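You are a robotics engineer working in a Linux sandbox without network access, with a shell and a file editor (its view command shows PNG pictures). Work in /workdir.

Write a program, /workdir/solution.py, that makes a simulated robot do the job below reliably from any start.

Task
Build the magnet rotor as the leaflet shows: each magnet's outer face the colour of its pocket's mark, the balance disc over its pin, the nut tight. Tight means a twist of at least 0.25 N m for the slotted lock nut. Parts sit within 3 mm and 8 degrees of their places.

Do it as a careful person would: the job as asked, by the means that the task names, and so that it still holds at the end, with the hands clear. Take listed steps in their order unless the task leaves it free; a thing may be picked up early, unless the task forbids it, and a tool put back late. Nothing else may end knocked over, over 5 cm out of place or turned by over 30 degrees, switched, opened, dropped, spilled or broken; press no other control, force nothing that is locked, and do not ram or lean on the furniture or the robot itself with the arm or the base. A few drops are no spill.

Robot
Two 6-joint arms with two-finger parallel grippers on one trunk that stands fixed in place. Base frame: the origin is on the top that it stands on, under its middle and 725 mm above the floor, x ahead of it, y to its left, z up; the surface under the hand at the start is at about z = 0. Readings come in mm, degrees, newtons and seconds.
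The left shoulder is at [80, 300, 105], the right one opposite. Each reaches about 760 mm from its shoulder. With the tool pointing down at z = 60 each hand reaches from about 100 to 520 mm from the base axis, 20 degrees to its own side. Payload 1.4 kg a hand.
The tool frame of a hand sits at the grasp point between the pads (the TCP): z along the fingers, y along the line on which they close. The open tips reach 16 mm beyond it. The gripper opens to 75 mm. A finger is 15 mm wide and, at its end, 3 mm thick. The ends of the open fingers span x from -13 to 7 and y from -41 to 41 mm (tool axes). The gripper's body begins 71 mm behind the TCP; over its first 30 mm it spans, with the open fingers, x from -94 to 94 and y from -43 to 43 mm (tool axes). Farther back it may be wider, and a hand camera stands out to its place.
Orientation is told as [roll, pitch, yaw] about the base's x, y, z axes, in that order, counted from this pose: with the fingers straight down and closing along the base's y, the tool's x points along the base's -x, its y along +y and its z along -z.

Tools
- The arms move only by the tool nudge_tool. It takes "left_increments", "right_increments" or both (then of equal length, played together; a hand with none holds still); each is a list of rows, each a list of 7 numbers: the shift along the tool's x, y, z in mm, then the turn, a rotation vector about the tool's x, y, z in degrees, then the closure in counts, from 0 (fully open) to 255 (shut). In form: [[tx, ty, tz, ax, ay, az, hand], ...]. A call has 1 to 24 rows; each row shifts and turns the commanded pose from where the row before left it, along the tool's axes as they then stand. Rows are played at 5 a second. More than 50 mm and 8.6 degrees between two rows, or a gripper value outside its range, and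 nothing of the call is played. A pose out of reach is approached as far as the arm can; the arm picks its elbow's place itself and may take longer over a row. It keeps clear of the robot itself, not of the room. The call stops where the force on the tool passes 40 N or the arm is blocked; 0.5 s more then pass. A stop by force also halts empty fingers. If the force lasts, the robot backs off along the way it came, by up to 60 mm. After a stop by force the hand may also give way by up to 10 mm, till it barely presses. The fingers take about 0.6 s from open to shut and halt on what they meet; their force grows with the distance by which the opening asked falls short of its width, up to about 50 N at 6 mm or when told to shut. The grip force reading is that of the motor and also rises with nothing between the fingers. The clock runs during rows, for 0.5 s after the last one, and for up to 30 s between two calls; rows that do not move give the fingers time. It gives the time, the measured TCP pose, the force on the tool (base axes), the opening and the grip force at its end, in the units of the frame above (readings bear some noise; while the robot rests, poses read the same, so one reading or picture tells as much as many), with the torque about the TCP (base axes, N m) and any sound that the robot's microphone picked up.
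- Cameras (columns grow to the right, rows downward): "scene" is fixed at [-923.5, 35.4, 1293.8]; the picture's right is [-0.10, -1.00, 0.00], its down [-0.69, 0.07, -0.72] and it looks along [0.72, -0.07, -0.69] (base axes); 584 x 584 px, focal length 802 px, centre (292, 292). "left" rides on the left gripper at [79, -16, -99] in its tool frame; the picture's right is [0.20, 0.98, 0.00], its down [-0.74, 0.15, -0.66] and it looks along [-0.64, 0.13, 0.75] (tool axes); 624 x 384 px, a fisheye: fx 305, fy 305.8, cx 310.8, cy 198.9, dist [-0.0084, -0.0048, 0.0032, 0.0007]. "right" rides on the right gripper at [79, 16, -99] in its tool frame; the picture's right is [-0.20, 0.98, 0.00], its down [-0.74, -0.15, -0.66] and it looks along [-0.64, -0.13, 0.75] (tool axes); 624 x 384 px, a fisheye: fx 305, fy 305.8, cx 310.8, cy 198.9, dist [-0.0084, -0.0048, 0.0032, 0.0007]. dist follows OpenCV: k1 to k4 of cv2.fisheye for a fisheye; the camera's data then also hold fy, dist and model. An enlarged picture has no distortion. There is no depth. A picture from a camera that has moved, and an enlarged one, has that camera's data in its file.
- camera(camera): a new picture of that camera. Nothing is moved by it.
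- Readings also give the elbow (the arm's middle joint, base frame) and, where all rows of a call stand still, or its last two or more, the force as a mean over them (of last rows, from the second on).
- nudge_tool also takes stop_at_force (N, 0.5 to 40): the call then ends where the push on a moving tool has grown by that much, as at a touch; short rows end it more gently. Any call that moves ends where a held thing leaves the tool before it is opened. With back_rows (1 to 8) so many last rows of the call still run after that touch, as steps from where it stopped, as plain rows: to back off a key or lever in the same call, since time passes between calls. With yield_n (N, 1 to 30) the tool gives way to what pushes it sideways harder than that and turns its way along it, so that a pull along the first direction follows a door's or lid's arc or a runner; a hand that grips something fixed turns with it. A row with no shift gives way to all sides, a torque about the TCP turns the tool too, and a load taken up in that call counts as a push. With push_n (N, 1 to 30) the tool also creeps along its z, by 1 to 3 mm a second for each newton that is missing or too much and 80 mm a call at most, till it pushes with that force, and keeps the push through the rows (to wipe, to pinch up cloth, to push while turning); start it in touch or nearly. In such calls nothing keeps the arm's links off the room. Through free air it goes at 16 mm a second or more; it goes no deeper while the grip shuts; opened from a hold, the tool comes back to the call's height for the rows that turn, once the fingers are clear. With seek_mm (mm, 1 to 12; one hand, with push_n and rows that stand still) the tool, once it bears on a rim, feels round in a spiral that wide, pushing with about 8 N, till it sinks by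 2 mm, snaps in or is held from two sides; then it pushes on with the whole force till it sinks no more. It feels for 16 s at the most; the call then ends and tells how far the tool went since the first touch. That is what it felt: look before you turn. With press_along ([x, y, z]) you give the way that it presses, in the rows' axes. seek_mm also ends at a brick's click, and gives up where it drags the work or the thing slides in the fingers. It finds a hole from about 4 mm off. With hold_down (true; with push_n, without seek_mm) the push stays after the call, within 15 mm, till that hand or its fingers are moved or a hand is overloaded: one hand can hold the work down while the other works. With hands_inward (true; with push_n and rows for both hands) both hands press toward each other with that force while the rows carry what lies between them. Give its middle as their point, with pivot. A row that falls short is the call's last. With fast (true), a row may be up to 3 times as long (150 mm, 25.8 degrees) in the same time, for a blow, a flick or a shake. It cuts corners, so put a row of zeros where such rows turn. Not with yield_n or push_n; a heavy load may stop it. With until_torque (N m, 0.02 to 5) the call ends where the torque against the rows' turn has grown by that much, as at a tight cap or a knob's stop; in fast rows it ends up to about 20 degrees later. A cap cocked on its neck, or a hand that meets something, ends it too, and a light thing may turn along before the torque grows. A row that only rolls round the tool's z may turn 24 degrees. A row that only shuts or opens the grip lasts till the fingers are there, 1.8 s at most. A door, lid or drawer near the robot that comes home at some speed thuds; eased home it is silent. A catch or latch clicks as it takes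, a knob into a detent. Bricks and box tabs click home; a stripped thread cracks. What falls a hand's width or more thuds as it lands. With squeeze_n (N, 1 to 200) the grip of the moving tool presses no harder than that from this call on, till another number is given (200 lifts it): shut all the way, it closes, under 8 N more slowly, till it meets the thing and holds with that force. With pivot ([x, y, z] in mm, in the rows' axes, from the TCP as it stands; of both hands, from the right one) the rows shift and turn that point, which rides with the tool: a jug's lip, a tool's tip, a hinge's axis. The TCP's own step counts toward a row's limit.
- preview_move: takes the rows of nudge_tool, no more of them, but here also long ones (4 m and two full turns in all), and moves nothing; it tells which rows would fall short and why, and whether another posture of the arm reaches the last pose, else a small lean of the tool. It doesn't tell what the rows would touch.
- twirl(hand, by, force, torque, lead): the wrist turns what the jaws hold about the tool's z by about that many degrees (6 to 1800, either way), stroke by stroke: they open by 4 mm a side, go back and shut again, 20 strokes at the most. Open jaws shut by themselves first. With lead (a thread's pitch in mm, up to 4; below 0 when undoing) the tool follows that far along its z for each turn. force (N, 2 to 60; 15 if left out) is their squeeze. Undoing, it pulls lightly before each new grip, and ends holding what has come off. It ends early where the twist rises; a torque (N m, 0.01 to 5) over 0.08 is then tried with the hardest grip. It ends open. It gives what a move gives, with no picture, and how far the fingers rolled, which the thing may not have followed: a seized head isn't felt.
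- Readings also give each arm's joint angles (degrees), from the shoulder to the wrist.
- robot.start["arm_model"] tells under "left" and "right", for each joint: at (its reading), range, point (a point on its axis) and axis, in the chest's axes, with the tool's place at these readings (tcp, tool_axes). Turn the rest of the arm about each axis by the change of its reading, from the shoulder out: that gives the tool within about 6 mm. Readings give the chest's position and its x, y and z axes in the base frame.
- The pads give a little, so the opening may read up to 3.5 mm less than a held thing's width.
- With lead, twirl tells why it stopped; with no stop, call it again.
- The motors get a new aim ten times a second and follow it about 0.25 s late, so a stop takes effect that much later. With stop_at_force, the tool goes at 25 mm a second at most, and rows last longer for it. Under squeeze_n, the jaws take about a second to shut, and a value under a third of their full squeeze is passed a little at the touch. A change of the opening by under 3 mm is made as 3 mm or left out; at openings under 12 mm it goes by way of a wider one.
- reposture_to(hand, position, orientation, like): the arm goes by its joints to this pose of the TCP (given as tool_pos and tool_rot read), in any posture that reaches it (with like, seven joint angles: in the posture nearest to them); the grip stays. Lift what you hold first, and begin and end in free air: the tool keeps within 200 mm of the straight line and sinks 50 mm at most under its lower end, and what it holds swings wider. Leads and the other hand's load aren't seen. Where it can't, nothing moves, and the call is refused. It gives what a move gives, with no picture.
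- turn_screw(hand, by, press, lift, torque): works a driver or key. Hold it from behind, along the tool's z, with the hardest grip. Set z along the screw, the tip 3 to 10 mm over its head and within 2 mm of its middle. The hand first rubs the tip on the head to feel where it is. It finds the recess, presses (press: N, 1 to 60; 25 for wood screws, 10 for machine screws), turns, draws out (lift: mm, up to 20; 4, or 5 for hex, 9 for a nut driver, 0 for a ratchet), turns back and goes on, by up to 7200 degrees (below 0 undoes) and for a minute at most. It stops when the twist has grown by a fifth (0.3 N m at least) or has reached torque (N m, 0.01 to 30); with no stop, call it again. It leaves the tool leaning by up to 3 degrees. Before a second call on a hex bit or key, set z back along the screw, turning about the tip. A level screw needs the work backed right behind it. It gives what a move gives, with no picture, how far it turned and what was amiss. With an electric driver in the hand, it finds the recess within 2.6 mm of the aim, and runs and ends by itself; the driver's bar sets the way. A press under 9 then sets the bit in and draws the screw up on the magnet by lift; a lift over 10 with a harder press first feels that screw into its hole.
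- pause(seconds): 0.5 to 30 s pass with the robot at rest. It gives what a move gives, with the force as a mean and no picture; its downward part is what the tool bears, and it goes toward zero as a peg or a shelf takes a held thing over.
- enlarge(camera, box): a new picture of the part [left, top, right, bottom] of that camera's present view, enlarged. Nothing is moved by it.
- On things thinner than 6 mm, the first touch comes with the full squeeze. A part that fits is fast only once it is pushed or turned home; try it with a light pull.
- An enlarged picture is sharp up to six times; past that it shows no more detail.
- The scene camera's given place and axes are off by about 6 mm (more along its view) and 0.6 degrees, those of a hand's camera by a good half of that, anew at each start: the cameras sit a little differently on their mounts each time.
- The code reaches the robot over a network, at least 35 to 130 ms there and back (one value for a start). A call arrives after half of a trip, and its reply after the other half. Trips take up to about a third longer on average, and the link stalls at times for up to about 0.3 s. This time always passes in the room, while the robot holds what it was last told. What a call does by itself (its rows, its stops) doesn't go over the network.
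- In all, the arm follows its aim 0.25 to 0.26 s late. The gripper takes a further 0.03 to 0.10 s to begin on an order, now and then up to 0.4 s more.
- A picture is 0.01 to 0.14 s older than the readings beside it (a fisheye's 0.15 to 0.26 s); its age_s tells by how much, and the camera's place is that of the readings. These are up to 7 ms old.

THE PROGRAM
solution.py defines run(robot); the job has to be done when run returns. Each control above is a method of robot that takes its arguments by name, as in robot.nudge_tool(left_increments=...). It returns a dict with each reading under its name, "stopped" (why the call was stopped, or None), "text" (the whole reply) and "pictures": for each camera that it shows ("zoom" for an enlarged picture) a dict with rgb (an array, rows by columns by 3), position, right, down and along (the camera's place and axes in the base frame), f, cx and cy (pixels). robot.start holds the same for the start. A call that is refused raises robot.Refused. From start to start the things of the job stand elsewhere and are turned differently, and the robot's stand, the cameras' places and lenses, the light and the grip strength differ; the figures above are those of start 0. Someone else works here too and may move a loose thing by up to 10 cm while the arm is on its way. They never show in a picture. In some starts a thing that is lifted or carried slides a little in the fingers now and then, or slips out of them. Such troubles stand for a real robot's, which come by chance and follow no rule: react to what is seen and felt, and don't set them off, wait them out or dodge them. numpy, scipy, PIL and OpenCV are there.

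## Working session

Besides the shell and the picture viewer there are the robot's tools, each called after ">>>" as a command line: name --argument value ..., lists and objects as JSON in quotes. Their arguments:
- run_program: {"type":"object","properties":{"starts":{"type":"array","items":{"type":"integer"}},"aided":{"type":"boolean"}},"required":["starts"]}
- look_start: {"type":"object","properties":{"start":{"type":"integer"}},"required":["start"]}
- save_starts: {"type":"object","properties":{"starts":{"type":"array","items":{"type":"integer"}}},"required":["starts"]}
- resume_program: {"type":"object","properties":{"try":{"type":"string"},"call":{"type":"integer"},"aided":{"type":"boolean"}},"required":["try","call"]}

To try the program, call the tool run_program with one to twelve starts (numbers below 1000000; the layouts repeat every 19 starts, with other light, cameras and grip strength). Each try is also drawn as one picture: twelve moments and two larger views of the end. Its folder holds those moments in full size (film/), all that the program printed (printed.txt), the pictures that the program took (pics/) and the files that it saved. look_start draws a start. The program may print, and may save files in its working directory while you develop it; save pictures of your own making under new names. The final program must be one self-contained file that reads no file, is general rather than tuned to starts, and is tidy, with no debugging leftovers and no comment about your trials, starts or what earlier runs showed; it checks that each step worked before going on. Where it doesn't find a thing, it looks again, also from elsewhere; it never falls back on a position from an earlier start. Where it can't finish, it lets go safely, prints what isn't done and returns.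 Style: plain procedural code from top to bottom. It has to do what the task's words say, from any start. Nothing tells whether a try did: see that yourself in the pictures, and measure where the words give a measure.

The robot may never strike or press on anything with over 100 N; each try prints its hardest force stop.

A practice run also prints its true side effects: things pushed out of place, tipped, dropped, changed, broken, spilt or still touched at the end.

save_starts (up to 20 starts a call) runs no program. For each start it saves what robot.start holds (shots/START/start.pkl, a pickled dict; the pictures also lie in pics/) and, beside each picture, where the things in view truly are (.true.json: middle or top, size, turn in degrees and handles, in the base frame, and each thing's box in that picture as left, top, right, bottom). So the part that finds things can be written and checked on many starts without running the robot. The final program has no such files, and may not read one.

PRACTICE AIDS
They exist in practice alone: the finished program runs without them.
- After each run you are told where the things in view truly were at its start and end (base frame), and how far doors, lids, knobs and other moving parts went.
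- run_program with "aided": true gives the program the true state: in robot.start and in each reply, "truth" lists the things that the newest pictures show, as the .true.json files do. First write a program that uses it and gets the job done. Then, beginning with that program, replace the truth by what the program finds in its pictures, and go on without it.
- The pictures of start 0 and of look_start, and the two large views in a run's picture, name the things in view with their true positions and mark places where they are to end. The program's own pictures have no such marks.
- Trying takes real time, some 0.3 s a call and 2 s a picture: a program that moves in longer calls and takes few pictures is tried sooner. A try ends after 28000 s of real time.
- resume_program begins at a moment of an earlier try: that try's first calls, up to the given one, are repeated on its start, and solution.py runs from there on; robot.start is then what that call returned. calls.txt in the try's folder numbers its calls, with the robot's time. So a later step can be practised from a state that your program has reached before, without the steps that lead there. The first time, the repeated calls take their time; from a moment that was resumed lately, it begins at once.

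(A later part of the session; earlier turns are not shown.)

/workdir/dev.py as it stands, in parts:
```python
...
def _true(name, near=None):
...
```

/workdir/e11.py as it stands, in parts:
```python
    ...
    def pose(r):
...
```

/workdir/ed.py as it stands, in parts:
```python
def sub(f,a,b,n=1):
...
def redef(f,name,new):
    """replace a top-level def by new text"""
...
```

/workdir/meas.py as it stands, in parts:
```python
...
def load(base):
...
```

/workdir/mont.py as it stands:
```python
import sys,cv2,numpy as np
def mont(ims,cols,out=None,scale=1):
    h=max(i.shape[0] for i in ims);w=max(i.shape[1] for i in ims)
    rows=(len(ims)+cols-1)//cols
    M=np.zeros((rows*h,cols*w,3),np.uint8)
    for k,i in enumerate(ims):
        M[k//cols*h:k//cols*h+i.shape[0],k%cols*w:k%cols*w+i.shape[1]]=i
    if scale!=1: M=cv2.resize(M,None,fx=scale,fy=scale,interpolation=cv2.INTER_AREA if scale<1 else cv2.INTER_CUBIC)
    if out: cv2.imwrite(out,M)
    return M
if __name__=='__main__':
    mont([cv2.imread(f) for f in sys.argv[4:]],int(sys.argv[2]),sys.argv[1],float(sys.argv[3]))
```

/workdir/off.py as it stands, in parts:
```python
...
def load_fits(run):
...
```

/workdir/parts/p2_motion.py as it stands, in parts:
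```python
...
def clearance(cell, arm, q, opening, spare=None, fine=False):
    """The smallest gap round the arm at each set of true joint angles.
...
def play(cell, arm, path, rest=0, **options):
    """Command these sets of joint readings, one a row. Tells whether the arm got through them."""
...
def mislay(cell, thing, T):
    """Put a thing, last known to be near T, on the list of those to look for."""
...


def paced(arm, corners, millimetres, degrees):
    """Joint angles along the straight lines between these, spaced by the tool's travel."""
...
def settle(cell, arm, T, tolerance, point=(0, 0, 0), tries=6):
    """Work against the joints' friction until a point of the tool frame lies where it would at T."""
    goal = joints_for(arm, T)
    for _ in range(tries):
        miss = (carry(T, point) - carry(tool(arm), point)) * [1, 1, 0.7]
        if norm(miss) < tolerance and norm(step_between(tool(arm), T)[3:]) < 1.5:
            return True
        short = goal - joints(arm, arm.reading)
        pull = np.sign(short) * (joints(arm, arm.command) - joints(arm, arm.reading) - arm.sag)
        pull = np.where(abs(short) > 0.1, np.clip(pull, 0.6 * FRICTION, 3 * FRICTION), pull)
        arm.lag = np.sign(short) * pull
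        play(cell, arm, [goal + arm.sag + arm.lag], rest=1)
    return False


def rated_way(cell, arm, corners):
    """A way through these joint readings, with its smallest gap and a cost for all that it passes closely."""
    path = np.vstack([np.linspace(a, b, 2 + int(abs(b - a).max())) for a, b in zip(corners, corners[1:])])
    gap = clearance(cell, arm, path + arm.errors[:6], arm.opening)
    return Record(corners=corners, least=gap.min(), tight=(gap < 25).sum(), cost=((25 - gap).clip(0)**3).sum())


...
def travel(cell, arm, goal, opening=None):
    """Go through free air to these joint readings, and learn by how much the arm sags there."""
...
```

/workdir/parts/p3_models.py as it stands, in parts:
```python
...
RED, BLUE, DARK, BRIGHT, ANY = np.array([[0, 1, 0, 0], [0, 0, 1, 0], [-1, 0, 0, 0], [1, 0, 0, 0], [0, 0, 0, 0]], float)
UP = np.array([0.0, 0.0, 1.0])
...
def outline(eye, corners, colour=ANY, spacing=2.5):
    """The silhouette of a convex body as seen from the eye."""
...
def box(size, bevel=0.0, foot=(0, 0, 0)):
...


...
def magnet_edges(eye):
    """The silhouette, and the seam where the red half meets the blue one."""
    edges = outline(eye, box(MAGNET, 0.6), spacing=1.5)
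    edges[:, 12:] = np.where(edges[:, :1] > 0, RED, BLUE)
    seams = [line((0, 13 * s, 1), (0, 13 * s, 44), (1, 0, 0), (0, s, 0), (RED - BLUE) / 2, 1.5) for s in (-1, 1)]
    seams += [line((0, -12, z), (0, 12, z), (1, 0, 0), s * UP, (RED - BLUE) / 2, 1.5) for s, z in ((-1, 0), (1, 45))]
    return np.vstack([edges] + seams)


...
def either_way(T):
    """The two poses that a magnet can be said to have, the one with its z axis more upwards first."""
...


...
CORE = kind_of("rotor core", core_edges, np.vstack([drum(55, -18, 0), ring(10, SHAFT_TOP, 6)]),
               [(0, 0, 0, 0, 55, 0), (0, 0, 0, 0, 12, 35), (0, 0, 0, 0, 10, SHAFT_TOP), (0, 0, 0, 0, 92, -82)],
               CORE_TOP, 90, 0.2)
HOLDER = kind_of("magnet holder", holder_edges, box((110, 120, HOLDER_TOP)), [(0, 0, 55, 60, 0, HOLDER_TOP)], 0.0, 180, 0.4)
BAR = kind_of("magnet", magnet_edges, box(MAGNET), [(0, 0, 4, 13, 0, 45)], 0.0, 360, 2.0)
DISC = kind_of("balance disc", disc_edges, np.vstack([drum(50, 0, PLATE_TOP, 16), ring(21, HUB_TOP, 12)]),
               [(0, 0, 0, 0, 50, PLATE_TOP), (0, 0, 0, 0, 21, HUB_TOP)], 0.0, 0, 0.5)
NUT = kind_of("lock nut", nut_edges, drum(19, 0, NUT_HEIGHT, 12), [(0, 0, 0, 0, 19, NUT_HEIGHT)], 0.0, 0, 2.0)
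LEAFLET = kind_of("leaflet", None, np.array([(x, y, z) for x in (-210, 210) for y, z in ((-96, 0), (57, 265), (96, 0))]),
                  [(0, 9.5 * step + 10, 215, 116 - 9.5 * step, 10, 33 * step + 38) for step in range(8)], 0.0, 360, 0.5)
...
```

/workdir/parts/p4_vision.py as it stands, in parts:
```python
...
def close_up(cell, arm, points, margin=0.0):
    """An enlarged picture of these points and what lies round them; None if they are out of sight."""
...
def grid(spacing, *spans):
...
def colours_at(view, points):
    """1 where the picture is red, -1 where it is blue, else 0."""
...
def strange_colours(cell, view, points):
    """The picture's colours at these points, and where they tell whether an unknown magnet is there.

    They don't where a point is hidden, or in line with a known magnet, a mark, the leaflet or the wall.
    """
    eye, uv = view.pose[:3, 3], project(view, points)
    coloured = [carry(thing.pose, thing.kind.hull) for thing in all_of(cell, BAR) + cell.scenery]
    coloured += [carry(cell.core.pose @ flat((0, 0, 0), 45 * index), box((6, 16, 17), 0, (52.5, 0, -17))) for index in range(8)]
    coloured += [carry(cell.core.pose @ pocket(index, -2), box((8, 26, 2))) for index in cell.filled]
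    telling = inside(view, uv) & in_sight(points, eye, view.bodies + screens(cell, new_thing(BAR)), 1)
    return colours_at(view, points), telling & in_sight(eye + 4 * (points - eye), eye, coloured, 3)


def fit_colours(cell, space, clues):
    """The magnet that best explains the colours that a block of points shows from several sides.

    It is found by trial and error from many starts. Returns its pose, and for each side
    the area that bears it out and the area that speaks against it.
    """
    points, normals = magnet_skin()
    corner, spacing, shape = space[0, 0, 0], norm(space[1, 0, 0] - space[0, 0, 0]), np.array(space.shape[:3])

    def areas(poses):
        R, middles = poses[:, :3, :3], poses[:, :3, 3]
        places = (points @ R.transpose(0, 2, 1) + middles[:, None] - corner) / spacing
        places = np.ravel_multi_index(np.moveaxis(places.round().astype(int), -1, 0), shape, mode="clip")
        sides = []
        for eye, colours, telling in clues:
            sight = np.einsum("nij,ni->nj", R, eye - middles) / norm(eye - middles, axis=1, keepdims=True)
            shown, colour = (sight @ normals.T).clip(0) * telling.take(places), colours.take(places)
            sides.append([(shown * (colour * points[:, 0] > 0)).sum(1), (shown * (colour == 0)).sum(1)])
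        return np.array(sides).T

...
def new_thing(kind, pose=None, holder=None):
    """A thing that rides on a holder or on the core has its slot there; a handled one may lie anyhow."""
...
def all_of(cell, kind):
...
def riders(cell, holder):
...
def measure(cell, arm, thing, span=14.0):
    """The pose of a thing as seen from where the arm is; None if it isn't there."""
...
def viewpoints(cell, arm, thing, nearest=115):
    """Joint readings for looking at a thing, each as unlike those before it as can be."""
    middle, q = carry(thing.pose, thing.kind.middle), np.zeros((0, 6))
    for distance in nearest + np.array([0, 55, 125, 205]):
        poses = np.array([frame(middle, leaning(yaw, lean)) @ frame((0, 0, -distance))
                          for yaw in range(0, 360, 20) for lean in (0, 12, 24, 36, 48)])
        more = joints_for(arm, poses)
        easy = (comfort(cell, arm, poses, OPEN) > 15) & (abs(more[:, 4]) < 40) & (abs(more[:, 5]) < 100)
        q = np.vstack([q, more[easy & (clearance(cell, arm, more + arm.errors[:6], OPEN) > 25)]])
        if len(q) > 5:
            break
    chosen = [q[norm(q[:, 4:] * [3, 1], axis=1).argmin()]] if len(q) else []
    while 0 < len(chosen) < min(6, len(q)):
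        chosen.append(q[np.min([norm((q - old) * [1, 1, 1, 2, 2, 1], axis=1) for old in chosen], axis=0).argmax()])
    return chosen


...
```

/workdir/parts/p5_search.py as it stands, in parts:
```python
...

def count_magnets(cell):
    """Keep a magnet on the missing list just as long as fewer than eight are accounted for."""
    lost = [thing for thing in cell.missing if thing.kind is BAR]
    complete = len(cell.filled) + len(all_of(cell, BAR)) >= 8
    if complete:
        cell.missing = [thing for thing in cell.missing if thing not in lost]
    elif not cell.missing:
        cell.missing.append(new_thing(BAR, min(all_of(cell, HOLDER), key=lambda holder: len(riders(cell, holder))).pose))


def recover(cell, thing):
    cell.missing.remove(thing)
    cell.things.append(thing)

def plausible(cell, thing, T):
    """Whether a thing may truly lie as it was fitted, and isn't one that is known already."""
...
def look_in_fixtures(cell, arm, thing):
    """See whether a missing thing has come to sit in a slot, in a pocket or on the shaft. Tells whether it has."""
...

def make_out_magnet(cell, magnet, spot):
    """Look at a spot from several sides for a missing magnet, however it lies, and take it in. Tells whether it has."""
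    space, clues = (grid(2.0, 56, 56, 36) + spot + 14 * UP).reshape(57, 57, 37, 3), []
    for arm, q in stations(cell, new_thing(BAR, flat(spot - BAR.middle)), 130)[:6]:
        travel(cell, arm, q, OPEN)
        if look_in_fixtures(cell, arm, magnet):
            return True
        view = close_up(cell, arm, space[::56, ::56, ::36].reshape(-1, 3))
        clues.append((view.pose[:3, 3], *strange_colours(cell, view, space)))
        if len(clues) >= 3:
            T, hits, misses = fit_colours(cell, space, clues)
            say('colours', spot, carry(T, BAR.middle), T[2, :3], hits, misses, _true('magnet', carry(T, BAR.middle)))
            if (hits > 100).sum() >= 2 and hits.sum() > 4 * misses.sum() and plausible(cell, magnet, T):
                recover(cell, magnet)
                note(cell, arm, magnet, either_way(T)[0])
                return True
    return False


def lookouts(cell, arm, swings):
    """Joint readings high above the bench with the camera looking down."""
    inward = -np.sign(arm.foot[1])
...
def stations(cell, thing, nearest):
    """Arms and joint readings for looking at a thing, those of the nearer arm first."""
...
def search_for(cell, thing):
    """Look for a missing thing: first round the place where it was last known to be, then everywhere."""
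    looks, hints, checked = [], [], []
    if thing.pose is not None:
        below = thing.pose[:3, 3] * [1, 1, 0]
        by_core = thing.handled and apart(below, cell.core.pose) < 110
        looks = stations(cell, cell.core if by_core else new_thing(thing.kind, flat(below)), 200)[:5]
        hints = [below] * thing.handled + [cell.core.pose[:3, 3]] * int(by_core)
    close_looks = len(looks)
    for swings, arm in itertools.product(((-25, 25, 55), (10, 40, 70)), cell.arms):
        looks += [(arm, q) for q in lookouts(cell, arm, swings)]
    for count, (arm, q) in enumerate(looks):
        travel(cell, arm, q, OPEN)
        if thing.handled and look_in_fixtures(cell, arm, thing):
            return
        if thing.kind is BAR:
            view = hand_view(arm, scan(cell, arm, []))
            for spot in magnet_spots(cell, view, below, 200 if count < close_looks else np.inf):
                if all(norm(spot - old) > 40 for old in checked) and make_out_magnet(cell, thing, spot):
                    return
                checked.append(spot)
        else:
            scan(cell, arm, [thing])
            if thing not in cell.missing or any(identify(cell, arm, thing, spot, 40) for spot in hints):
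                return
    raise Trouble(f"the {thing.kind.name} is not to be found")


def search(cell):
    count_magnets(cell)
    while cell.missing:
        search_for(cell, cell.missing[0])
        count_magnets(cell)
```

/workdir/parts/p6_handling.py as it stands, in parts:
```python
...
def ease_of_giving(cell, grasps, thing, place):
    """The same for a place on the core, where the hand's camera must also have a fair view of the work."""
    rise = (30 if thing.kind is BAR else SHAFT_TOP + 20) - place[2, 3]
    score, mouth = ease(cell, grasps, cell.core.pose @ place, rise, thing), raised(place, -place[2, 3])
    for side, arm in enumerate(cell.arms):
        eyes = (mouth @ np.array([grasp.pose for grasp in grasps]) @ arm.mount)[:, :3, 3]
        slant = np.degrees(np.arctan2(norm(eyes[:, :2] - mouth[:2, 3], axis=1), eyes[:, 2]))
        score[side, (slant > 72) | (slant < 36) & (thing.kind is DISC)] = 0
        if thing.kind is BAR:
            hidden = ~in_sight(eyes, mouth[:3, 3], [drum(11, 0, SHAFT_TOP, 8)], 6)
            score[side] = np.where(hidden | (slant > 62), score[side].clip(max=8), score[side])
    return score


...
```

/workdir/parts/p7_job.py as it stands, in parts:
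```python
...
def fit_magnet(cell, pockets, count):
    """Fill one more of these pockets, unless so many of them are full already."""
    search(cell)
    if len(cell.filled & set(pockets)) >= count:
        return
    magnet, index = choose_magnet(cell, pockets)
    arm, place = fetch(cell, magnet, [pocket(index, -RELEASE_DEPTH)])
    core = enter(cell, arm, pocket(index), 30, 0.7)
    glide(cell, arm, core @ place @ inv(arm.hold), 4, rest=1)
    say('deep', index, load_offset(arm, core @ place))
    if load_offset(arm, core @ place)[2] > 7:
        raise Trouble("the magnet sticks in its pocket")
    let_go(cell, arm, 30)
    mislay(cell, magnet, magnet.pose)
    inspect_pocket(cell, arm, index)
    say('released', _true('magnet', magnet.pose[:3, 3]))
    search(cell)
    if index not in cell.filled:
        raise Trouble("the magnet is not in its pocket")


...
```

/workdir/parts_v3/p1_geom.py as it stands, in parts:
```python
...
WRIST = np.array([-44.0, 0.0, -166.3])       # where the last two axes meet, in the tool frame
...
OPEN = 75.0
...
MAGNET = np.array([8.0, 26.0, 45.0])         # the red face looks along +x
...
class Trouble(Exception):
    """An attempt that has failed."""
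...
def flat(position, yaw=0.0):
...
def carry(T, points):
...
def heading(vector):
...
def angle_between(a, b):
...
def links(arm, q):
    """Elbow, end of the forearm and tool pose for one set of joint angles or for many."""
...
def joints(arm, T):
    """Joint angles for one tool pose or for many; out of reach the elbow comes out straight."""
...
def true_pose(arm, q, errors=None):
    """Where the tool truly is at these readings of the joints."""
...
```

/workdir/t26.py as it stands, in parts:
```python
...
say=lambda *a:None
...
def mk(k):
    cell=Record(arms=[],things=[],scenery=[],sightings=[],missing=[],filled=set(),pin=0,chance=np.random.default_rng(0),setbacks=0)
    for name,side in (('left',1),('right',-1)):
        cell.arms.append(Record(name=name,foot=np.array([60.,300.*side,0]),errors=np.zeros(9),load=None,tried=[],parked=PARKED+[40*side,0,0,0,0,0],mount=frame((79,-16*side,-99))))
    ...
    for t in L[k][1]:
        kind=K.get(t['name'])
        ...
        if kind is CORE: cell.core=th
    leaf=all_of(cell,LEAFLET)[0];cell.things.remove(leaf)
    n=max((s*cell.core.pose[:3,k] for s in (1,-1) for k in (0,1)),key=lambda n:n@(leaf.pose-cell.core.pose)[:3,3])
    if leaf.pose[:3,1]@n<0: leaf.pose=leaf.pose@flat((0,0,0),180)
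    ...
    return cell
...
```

```bash
cd /workdir && python - <<'EOF'
from off import *
for run,calls in (('runs/034_start141',(327,328,329,330,561,562,565)),('runs/034_start143',(603,604,605,606,608))):
    log,fits,moves=pickle.load(open(run+'/dev.pkl','rb'))
    np.set_printoptions(precision=0)
    for m in moves:
        if m[0] in calls: print(m[0],m[1],'cmd0',m[2],'read0',m[3],'n',len(m[4]),'last',m[4][-1:],'read',m[6])
    for c,n,k,r in log:
        if c in calls[2:4]: print(c,r['right_joint angles'])
log,fits,files=load_fits('runs/034_start138')
fs=[f'runs/034_start138/fit{f["n"]:03d}.jpg' for f in fits if f['call'] in (432,436,463)]
print(fs)
mont('tmp/m.png',4,.55,*fs) if 0 else os.system('python mont.py tmp/m.png 4 0.5 '+' '.join(fs[:8]))
EOF
```

```text
329 right cmd0 [  5. -23. 122.  54.  45.  55.] read0 [  5. -23. 123.  53.  45.  55.] n 104 last [[  6.  -1. 110.  66.  41. -97.]] read [-146.  -17.   61.  241.   -5.   83.]
330 right cmd0 [-146.  -17.   61.  241.   -5.   83.] read0 [-146.  -17.   61.  241.   -5.   83.] n 59 last [[  7. -30. 153.  52.  41. -96.]] read [  46.  -34.   63.   88.   -8. -102.]
561 right cmd0 [  1.  61.  38.  81.   1. -35.] read0 [  0.  61.  38.  81.   1. -35.] n 0 last [] read [  0.  61.  38.  81.   1. -35.]
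565 right cmd0 [  0.  63.  27.  86.   1. -35.] read0 [  0.  64.  27.  86.   1. -35.] n 9 last [[ 1. 16. 67. 71.  2.  2.]] read [ 1. 18. 62. 76.  1.  2.]
329 [21.5, -32.5, 0.0, 57.7, 48.7, 72.9, 100.6]
330 [46.2, -34.1, 0.0, 62.7, 88.1, 98.4, 102.3]
603 right cmd0 [28. -1. 98. 64.  3. 16.] read0 [27. -1. 98. 64.  3. 16.] n 24 last [[  3. -20. 135.  50.  -2.  -0.]] read [  2. -20. 135.  51.  -1.  -0.]
605 right cmd0 [  3. -20. 135.  50.  -2.  -0.] read0 [  2. -20. 135.  51.  -1.  -0.] n 4 last [[  4. -22. 142.  44.  -2.  -1.]] read [  3. -21. 139.  47.  -2.  -1.]
606 right cmd0 [  3. -21. 139.  47.  -2.  -1.] read0 [  3. -21. 139.  47.  -2.  -1.] n 3 last [[  4. -23. 144.  43.  -1.  -1.]] read [  3. -22. 139.  47.  -2.  -1.]
608 right cmd0 [  3. -21. 139.  47.  -2.  -1.] read0 [  3. -21. 139.  47.  -2.  -1.] n 7 last [[  4. -21. 151.  33.  -1.  -1.]] read [  3. -21. 139.  47.  -2.  -1.]
605 [3.1, -21.2, 0.0, 138.7, 47.1, 92.0, 0.7]
606 [3.2, -21.5, 0.0, 138.9, 47.0, 92.0, 0.7]
['runs/034_start138/fit162.jpg', 'runs/034_start138/fit163.jpg', 'runs/034_start138/fit164.jpg', 'runs/034_start138/fit165.jpg', 'runs/034_start138/fit166.jpg', 'runs/034_start138/fit177.jpg', 'runs/034_start138/fit178.jpg', 'runs/034_start138/fit179.jpg']
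```

View /workdir/tmp/m.png

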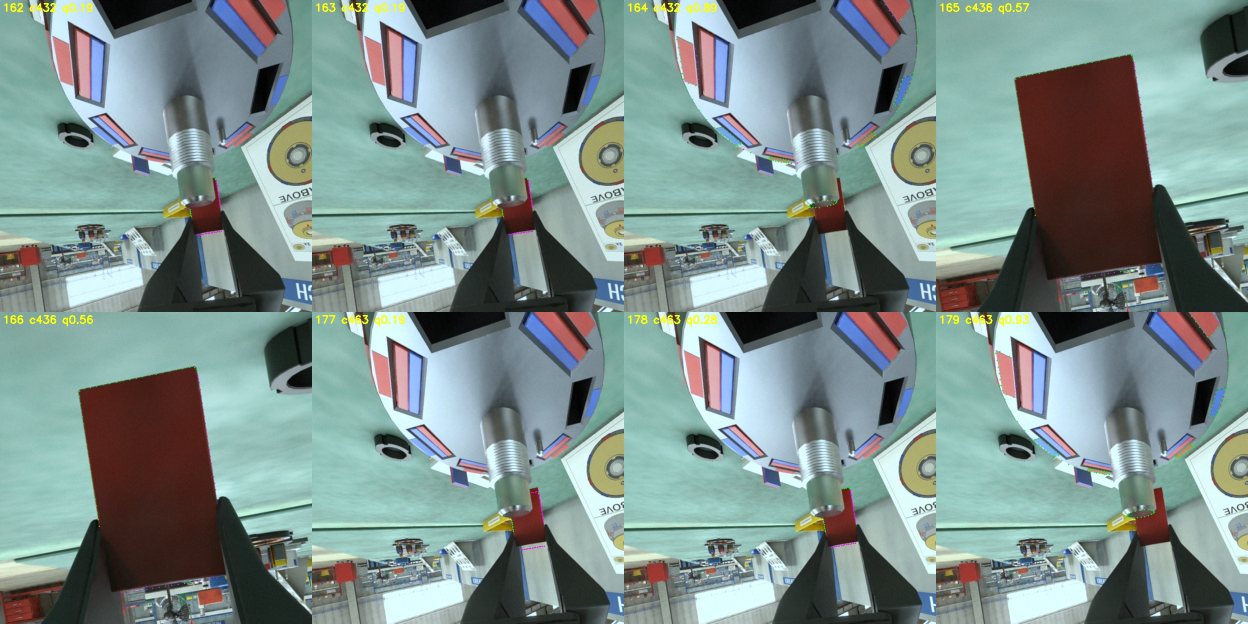

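```bash
cd /workdir && cat > tmp/edit10.py <<'EOF'
import sys; sys.path.insert(0,'/workdir')
from ed import *
sub('p3','''    """The silhouette, and the seam where the red half meets the blue one."""
    edges = outline(eye, box(MAGNET, 0.6), spacing=1.5)
    edges[:, 12:] = np.where(edges[:, :1] > 0, RED, BLUE)
''','''    """The silhouette with the colour that shows just inside it, and the seam where the red half meets the blue one."""
    edges, corners = outline(eye, box(MAGNET, 0.6), spacing=1.5), box(MAGNET)
    rays = edges[:, :3] + edges[:, 6:9] - eye + 1e-9
    entry = np.minimum((corners.min(0) - eye) / rays, (corners.max(0) - eye) / rays).max(1, keepdims=True)
    edges[:, 12:] = np.where(eye[0] + entry * rays[:, :1] > 0, RED, BLUE)
''')
sub('p6','score[side].clip(max=8), score[side])','np.minimum(score[side], 8 + score[side] / 30), score[side])')
sub('p2','''    gap = clearance(cell, arm, path + arm.errors[:6], arm.opening)
''','''    wrist = links(arm, path * [0, 1, 1, 1, 1, 1])[2] @ np.r_[WRIST, 1]
    gap = np.minimum(clearance(cell, arm, path + arm.errors[:6], arm.opening), wrist[:, 0] - arm.foot[0] - 55)
''')
sub('p2','''and a cost for all that it passes closely."""''','''and a cost for all that it passes closely.

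    The wrist must also stay off the upright through the arm's foot, where the robot would lose its way.
    """''')
sub('p2','''        play(cell, arm, [goal + arm.sag + arm.lag], rest=1)
''','''        play(cell, arm, paced(arm, [joints(arm, arm.command), goal + arm.sag + arm.lag], 20, 7), rest=1)
''')
sub('p4','''    return colours_at(view, points), telling &''','''    return colours_at(view, points), telling &''')
sub('p4','''    def areas(poses):
''','''    inner = np.pad(np.ones(shape - 2, bool), 1)
    clues = [(eye, colours * inner, telling | ~inner) for eye, colours, telling in clues]

    def areas(poses):
''')
sub('p4','''np.array(space.shape[:3])

    inner''','''np.array(space.shape[:3])
    inner''')
redef('p5','make_out_magnet','''
def make_out_magnet(cell, magnet, spot):
    """Look at a spot from several sides for a missing magnet, however it lies, and take it in. Tells whether it has."""
    space, clues = (grid(2.0, 64, 64, 40) + spot + 16 * UP).reshape(65, 65, 41, 3), []
    for arm, q in stations(cell, new_thing(BAR, flat(spot - BAR.middle)), 130)[:6]:
        travel(cell, arm, q, OPEN)
        if look_in_fixtures(cell, arm, magnet):
            return True
        view = close_up(cell, arm, space[::64, ::64, ::40].reshape(-1, 3))
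        clues.append((view.pose[:3, 3], *strange_colours(cell, view, space)))
        if len(clues) < 3:
            continue
        T, hits, misses = fit_colours(cell, space, clues)
        say('colours', spot, carry(T, BAR.middle), T[2, :3], hits, misses, _true('magnet', carry(T, BAR.middle)))
        if (hits > 100).sum() >= 2 and hits.sum() > 4 * misses.sum() and plausible(cell, magnet, T):
            magnet.pose = either_way(T)[0]
            if measure(cell, arm, magnet, 8) is not None:
                recover(cell, magnet)
                return True
    return False
''')
redef('p5','count_magnets','''
def count_magnets(cell):
    """Keep no more magnets on the missing list than are unaccounted for, and at least one if any is."""
    if len(cell.filled) + len(all_of(cell, BAR)) > 8:
        for magnet in all_of(cell, BAR):
            if magnet.holder is None:
                mislay(cell, magnet, magnet.pose)
    lacking = max(0, 8 - len(cell.filled) - len(all_of(cell, BAR)))
    for magnet in [thing for thing in cell.missing if thing.kind is BAR][lacking:]:
        cell.missing.remove(magnet)
    if lacking and not cell.missing:
        cell.missing.append(new_thing(BAR, min(all_of(cell, HOLDER), key=lambda holder: len(riders(cell, holder))).pose))
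''')
sub('p5','''    """Look for a missing thing: first round the place where it was last known to be, then everywhere."""
''','''    """Look for a missing thing: first round the place where it was last known to be, then everywhere.

    A magnet that doesn't show nearby is left for later while there are others, which may well hide it.
    """
''')
sub('p5','''        travel(cell, arm, q, OPEN)
        if thing.handled and look_in_fixtures(cell, arm, thing):
            return
        if thing.kind is BAR:''','''        if count >= close_looks and thing.kind is BAR and all_of(cell, BAR):
            return
        travel(cell, arm, q, OPEN)
        if thing.handled and look_in_fixtures(cell, arm, thing):
            return
        if thing.kind is BAR:''')
redef('p5','search','''
def search(cell):
    """Look for all that is missing, the magnets last."""
    for kind in (CORE, HOLDER, DISC, NUT, BAR):
        count_magnets(cell)
        for thing in list(cell.missing):
            if thing.kind is kind and thing in cell.missing:
                search_for(cell, thing)
''')
sub('p4','''    chosen = [q[norm(q[:, 4:] * [3, 1], axis=1).argmin()]] if len(q) else []
    while 0 < len(chosen) < min(6, len(q)):
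        chosen.append(q[np.min([norm((q - old) * [1, 1, 1, 2, 2, 1], axis=1) for old in chosen], axis=0).argmax()])
    return chosen
''','''    sights = (true_pose(arm, q) @ arm.mount)[:, :3, 3] - middle
    sights /= norm(sights, axis=1, keepdims=True)
    chosen = [norm(q[:, 4:] * [3, 1], axis=1).argmin()] if len(q) else []
    while 0 < len(chosen) < min(6, len(q)):
        chosen.append((norm(sights[:, None] - sights[chosen], axis=2).min(1) * (sights[:, 2] - 0.3)).argmax())
    return list(q[chosen])
''')
sub('p4','each as unlike those before it as can be.','each from another side than those before, and not too slantwise.')
sub('p7','''    if index not in cell.filled:
        raise Trouble("the magnet is not in its pocket")''','''    if index not in cell.filled:
        raise Trouble("the magnet is not in its pocket")''')
sub('t26.py',"    leaf=all_of(cell,LEAFLET)[0];cell.things.remove(leaf)\n","    if not all_of(cell,LEAFLET): return cell\n    leaf=all_of(cell,LEAFLET)[0];cell.things.remove(leaf)\n")
EOF
python tmp/edit10.py && python - <<'EOF'
from t26 import *
for k in (0,3,7,14):
    cell=mk(k)
    for thing,d in ((cell.core,115),(new_thing(BAR,flat((475,-245,-8))),130),(new_thing(BAR,flat((600,-300,-8))),130),(new_thing(BAR,flat((130,0,-8))),130)):
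        out=[]
        for arm,q in stations(cell,thing,d)[:7]:
            e=(true_pose(arm,q)@arm.mount)[:3,3]-carry(thing.pose,thing.kind.middle)
            out.append(f'{arm.name[0]} az{heading(e):.0f} sl{angle_between(e,UP):.0f} d{norm(e):.0f}')
        print(k,thing.pose[:2,3],out)
EOF
grep -B8 -A2 "did not close" runs/034_start143/dev.txt | cut -c1-200;  grep -B6 -A1 "did not close" runs/034_start144/dev.txt | cut -c1-200
```

```text
0 [ 332. -163.] ['r az-166 sl44 d229', 'r az-126 sl44 d229', 'r az155 sl56 d229', 'r az174 sl44 d229', 'r az-146 sl44 d229', 'r az175 sl56 d229', 'l az125 sl56 d229']
0 [ 475. -245.] ['r az173 sl31 d243', 'r az-126 sl43 d243', 'r az114 sl43 d243', 'r az-147 sl31 d243', 'r az133 sl31 d243', 'r az-165 sl55 d243', 'l az123 sl61 d363']
0 [ 600. -300.] ['r az174 sl43 d243', 'r az-145 sl55 d243', 'r az135 sl55 d243', 'r az-166 sl43 d243', 'r az154 sl43 d243', 'r az155 sl55 d243']
0 [130.   0.] ['l az85 sl55 d243', 'l az46 sl43 d243', 'l az66 sl43 d243', 'l az65 sl55 d243', 'l az45 sl55 d243', 'l az84 sl67 d243', 'r az-85 sl55 d243']
3 [350. -20.] ['r az-146 sl44 d229', 'r az-105 sl56 d229', 'r az175 sl56 d229', 'r az-166 sl44 d229', 'r az-126 sl44 d229', 'r az-165 sl56 d229', 'l az146 sl44 d229']
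3 [ 475. -245.] ['r az154 sl43 d243', 'r az114 sl43 d243', 'r az134 sl43 d243', 'r az135 sl55 d243', 'r az155 sl55 d243', 'r az115 sl55 d243', 'l az123 sl61 d363']
3 [ 600. -300.] ['r az177 sl46 d441', 'r az136 sl52 d295', 'r az157 sl46 d441', 'r az157 sl61 d363', 'r az157 sl49 d363', 'r az158 sl58 d441']
3 [130.   0.] ['l az85 sl55 d243', 'l az46 sl43 d243', 'l az66 sl43 d243', 'l az65 sl55 d243', 'l az45 sl55 d243', 'l az84 sl67 d243', 'r az-85 sl40 d295']
7 [ 270. -200.] ['r az175 sl56 d229', 'l az125 sl56 d229', 'l az105 sl56 d229', 'l az145 sl56 d229', 'l az84 sl68 d229', 'l az104 sl68 d229', 'l az124 sl68 d229']
7 [ 475. -245.] ['r az175 sl40 d295', 'r az-145 sl40 d295', 'r az135 sl40 d295', 'r az-165 sl40 d295', 'r az155 sl40 d295', 'r az176 sl52 d295', 'l az123 sl64 d295']
7 [ 600. -300.] ['r az177 sl49 d363', 'r az-163 sl49 d363', 'r az157 sl49 d363', 'r az157 sl61 d363', 'r az177 sl61 d363', 'r az-163 sl61 d363']
7 [130.   0.] ['l az85 sl55 d243', 'l az46 sl43 d243', 'l az66 sl43 d243', 'l az65 sl55 d243', 'l az45 sl55 d243', 'l az84 sl67 d243', 'r az-85 sl55 d243']
14 [332. 163.] ['l az166 sl44 d229', 'l az126 sl44 d229', 'l az-155 sl56 d229', 'l az-174 sl44 d229', 'l az146 sl44 d229', 'l az-175 sl56 d229', 'r az-125 sl56 d229']
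14 [ 475. -245.] ['r az175 sl55 d243', 'r az-164 sl52 d295', 'r az156 sl52 d295', 'r az157 sl64 d295', 'r az-163 sl64 d295', 'r az177 sl64 d295', 'l az123 sl61 d363']
14 [ 600. -300.] ['r az178 sl58 d441', 'r az157 sl46 d441', 'r az157 sl61 d363', 'r az158 sl58 d441']
14 [130.   0.] ['l az85 sl55 d243', 'l az46 sl43 d243', 'l az66 sl43 d243', 'l az65 sl55 d243', 'l az45 sl55 d243', 'l az84 sl67 d243', 'r az-85 sl55 d243']
[241 426] fetch 31.00 22.00 20.50
[241 426] pick magnet left [289.8 -40.8   4.5] lean 35 width 8.00
[242 435] travel right [-40. -25.  75.  84.   0.   0.] [-3.1  0.2 -0.5  0.7  0.3  0.3] [-0.5  1.  -1.4 -1.1  1.4 -1.4]
[244 443] travel left [-46.9  26.1  79.5  68.5 -36.6 -82.1] [ 0.7  0.6  0.5 -0.7 -0.6 -1.1] [ 0.6  2.5 -1.5  5.8  0.   0.6]
[245 443] fit 118 q 0.98 n 100 [ 0.1 -0.  -1.7  0.7  0.6  0. ]
[245 443] slots [np.float64(0.0), np.float64(-1.0), np.float64(0.0), np.float64(0.0)]
[246 444] float [ 0.7 -1.4  1.8  0.6 -0.1 -0.6] [ 0.3 -4.2  2.1 -4.6  1.5 -1.9] [1 0 1 1 0 1]
[253 452] grip [ 1.  -4.3  1.2  0.8  0.2 -0.6] width 22.30
[254 453] SETBACK the fingers did not close on the magnet
[255 455] pairs [(0, 5, 49), (1, 3, 45), (2, 0, 58), (3, 7, 43), (4, 1, 5)]
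[255 455] fetch 31.00 22.00 9.14
[1097 2188] !! nudge_tool None ['stops so far: 3, the hardest at 40 N']
[1098 2189] !! nudge_tool None ['stops so far: 3, the hardest at 40 N']
[1099 2190] !! nudge_tool None ['stops so far: 3, the hardest at 40 N']
[1100 2191] !! nudge_tool None ['stops so far: 3, the hardest at 40 N']
[1100 2191] grip [-4.1  0.5 -4.8  0.   0.4  0.1] width 22.30
[1101 2192] !! nudge_tool None ['stops so far: 3, the hardest at 40 N']
[1101 2192] SETBACK the fingers did not close on the magnet
[1102 2195] !! nudge_tool None ['stops so far: 3, the hardest at 40 N']
```

```bash
cd /workdir; ls; wc -l parts/*.py; cat build.py; cat st.sh; cat ed.py
```

```text
build.py
bundle.py
chk.py
dev.py
e1.py
e10.py
e11.py
e12.py
e2.py
e3.py
e4.py
e5.py
e6.py
e7.py
e8.py
e9.py
ebase.py
ed.py
exp.py
explib.py
kin0.py
lg.sh
lst.py
lst2.py
meas.py
mont.py
off.py
parts
parts_v1
parts_v2
parts_v3
pics
reach.py
runs
shots
solution.py
st.sh
start0
t1.py
t10.py
t11.py
t12.py
t13.py
t14.py
t15.py
t16.py
t17.py
t18.py
t19.py
t2.py
t20.py
t21.py
t22.py
t23.py
t24.py
t25.py
t26.py
t27.py
t28.py
t29.py
t3.py
t30.py
t31.py
t32.py
t33.py
t34.py
t35.py
t36.py
t37.py
t38.py
t39.py
t4.py
t40.py
t41.py
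t42.py
t43.py
t44.py
t45.py
t46.py
t5.py
t6.py
t7.py
t8.py
t9.py
tmp
vis0.py
   207 parts/p1_geom.py
   256 parts/p2_motion.py
   179 parts/p3_models.py
   467 parts/p4_vision.py
   339 parts/p5_search.py
   411 parts/p6_handling.py
   256 parts/p7_job.py
  2115 total
import glob,sys
"""build.py final | dev | <experiment.py>"""
mode=sys.argv[1]
src=''.join(open(f).read() for f in sorted(glob.glob('parts/p*.py')))
if mode=='final':
    src=''.join(l for l in src.splitlines(True) if not l.lstrip().startswith(('say(', '_save(')))
else:
    if mode!='dev': src+='\n\n'+open(mode).read()
    src+=open('dev.py').read()
    import os
    if os.environ.get('CELL'): src+='_BLOB = '+repr(open(os.environ['CELL'],'rb').read())+'\n'
compile(src,'solution.py','exec')
open(sys.argv[2] if len(sys.argv)>2 else 'solution.py','w').write(src);print(src.count('\n'),'lines')
#!/bin/bash
# st.sh NNN : short overview of each start of a run
for d in runs/$1_start*; do echo "== $d"; grep -E "SETBACK|!!|\] rake|stage|put down|enter [2-9]|turn disc|lower -?[36]" $d/dev.txt | sed -E 's/; the commanded.*//' | cut -c1-150 | head -${2:-14}; done
def sub(f,a,b,n=1):
    f=f if '/' in f or f.endswith('.py') else [g for g in __import__('glob').glob('/workdir/parts/p*.py') if g.split('/')[-1].startswith(f)][0]
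    s=open(f).read(); assert a in s,(f,a); open(f,'w').write(s.replace(a,b) if n==0 else s.replace(a,b,n))
def redef(f,name,new):
    """replace a top-level def by new text"""
    import re,glob
    f=[g for g in glob.glob('/workdir/parts/p*.py') if g.split('/')[-1].startswith(f)][0]
    s=open(f).read(); a=s.index('\ndef '+name+'(')+1
    m=re.search(r'\n\n\n(?=\S)',s[a:]); b=a+m.start()+1 if m else len(s)
    open(f,'w').write(s[:a]+new.strip('\n')+'\n'+s[b:] if new.strip() else s[:a-2]+s[b:])
```

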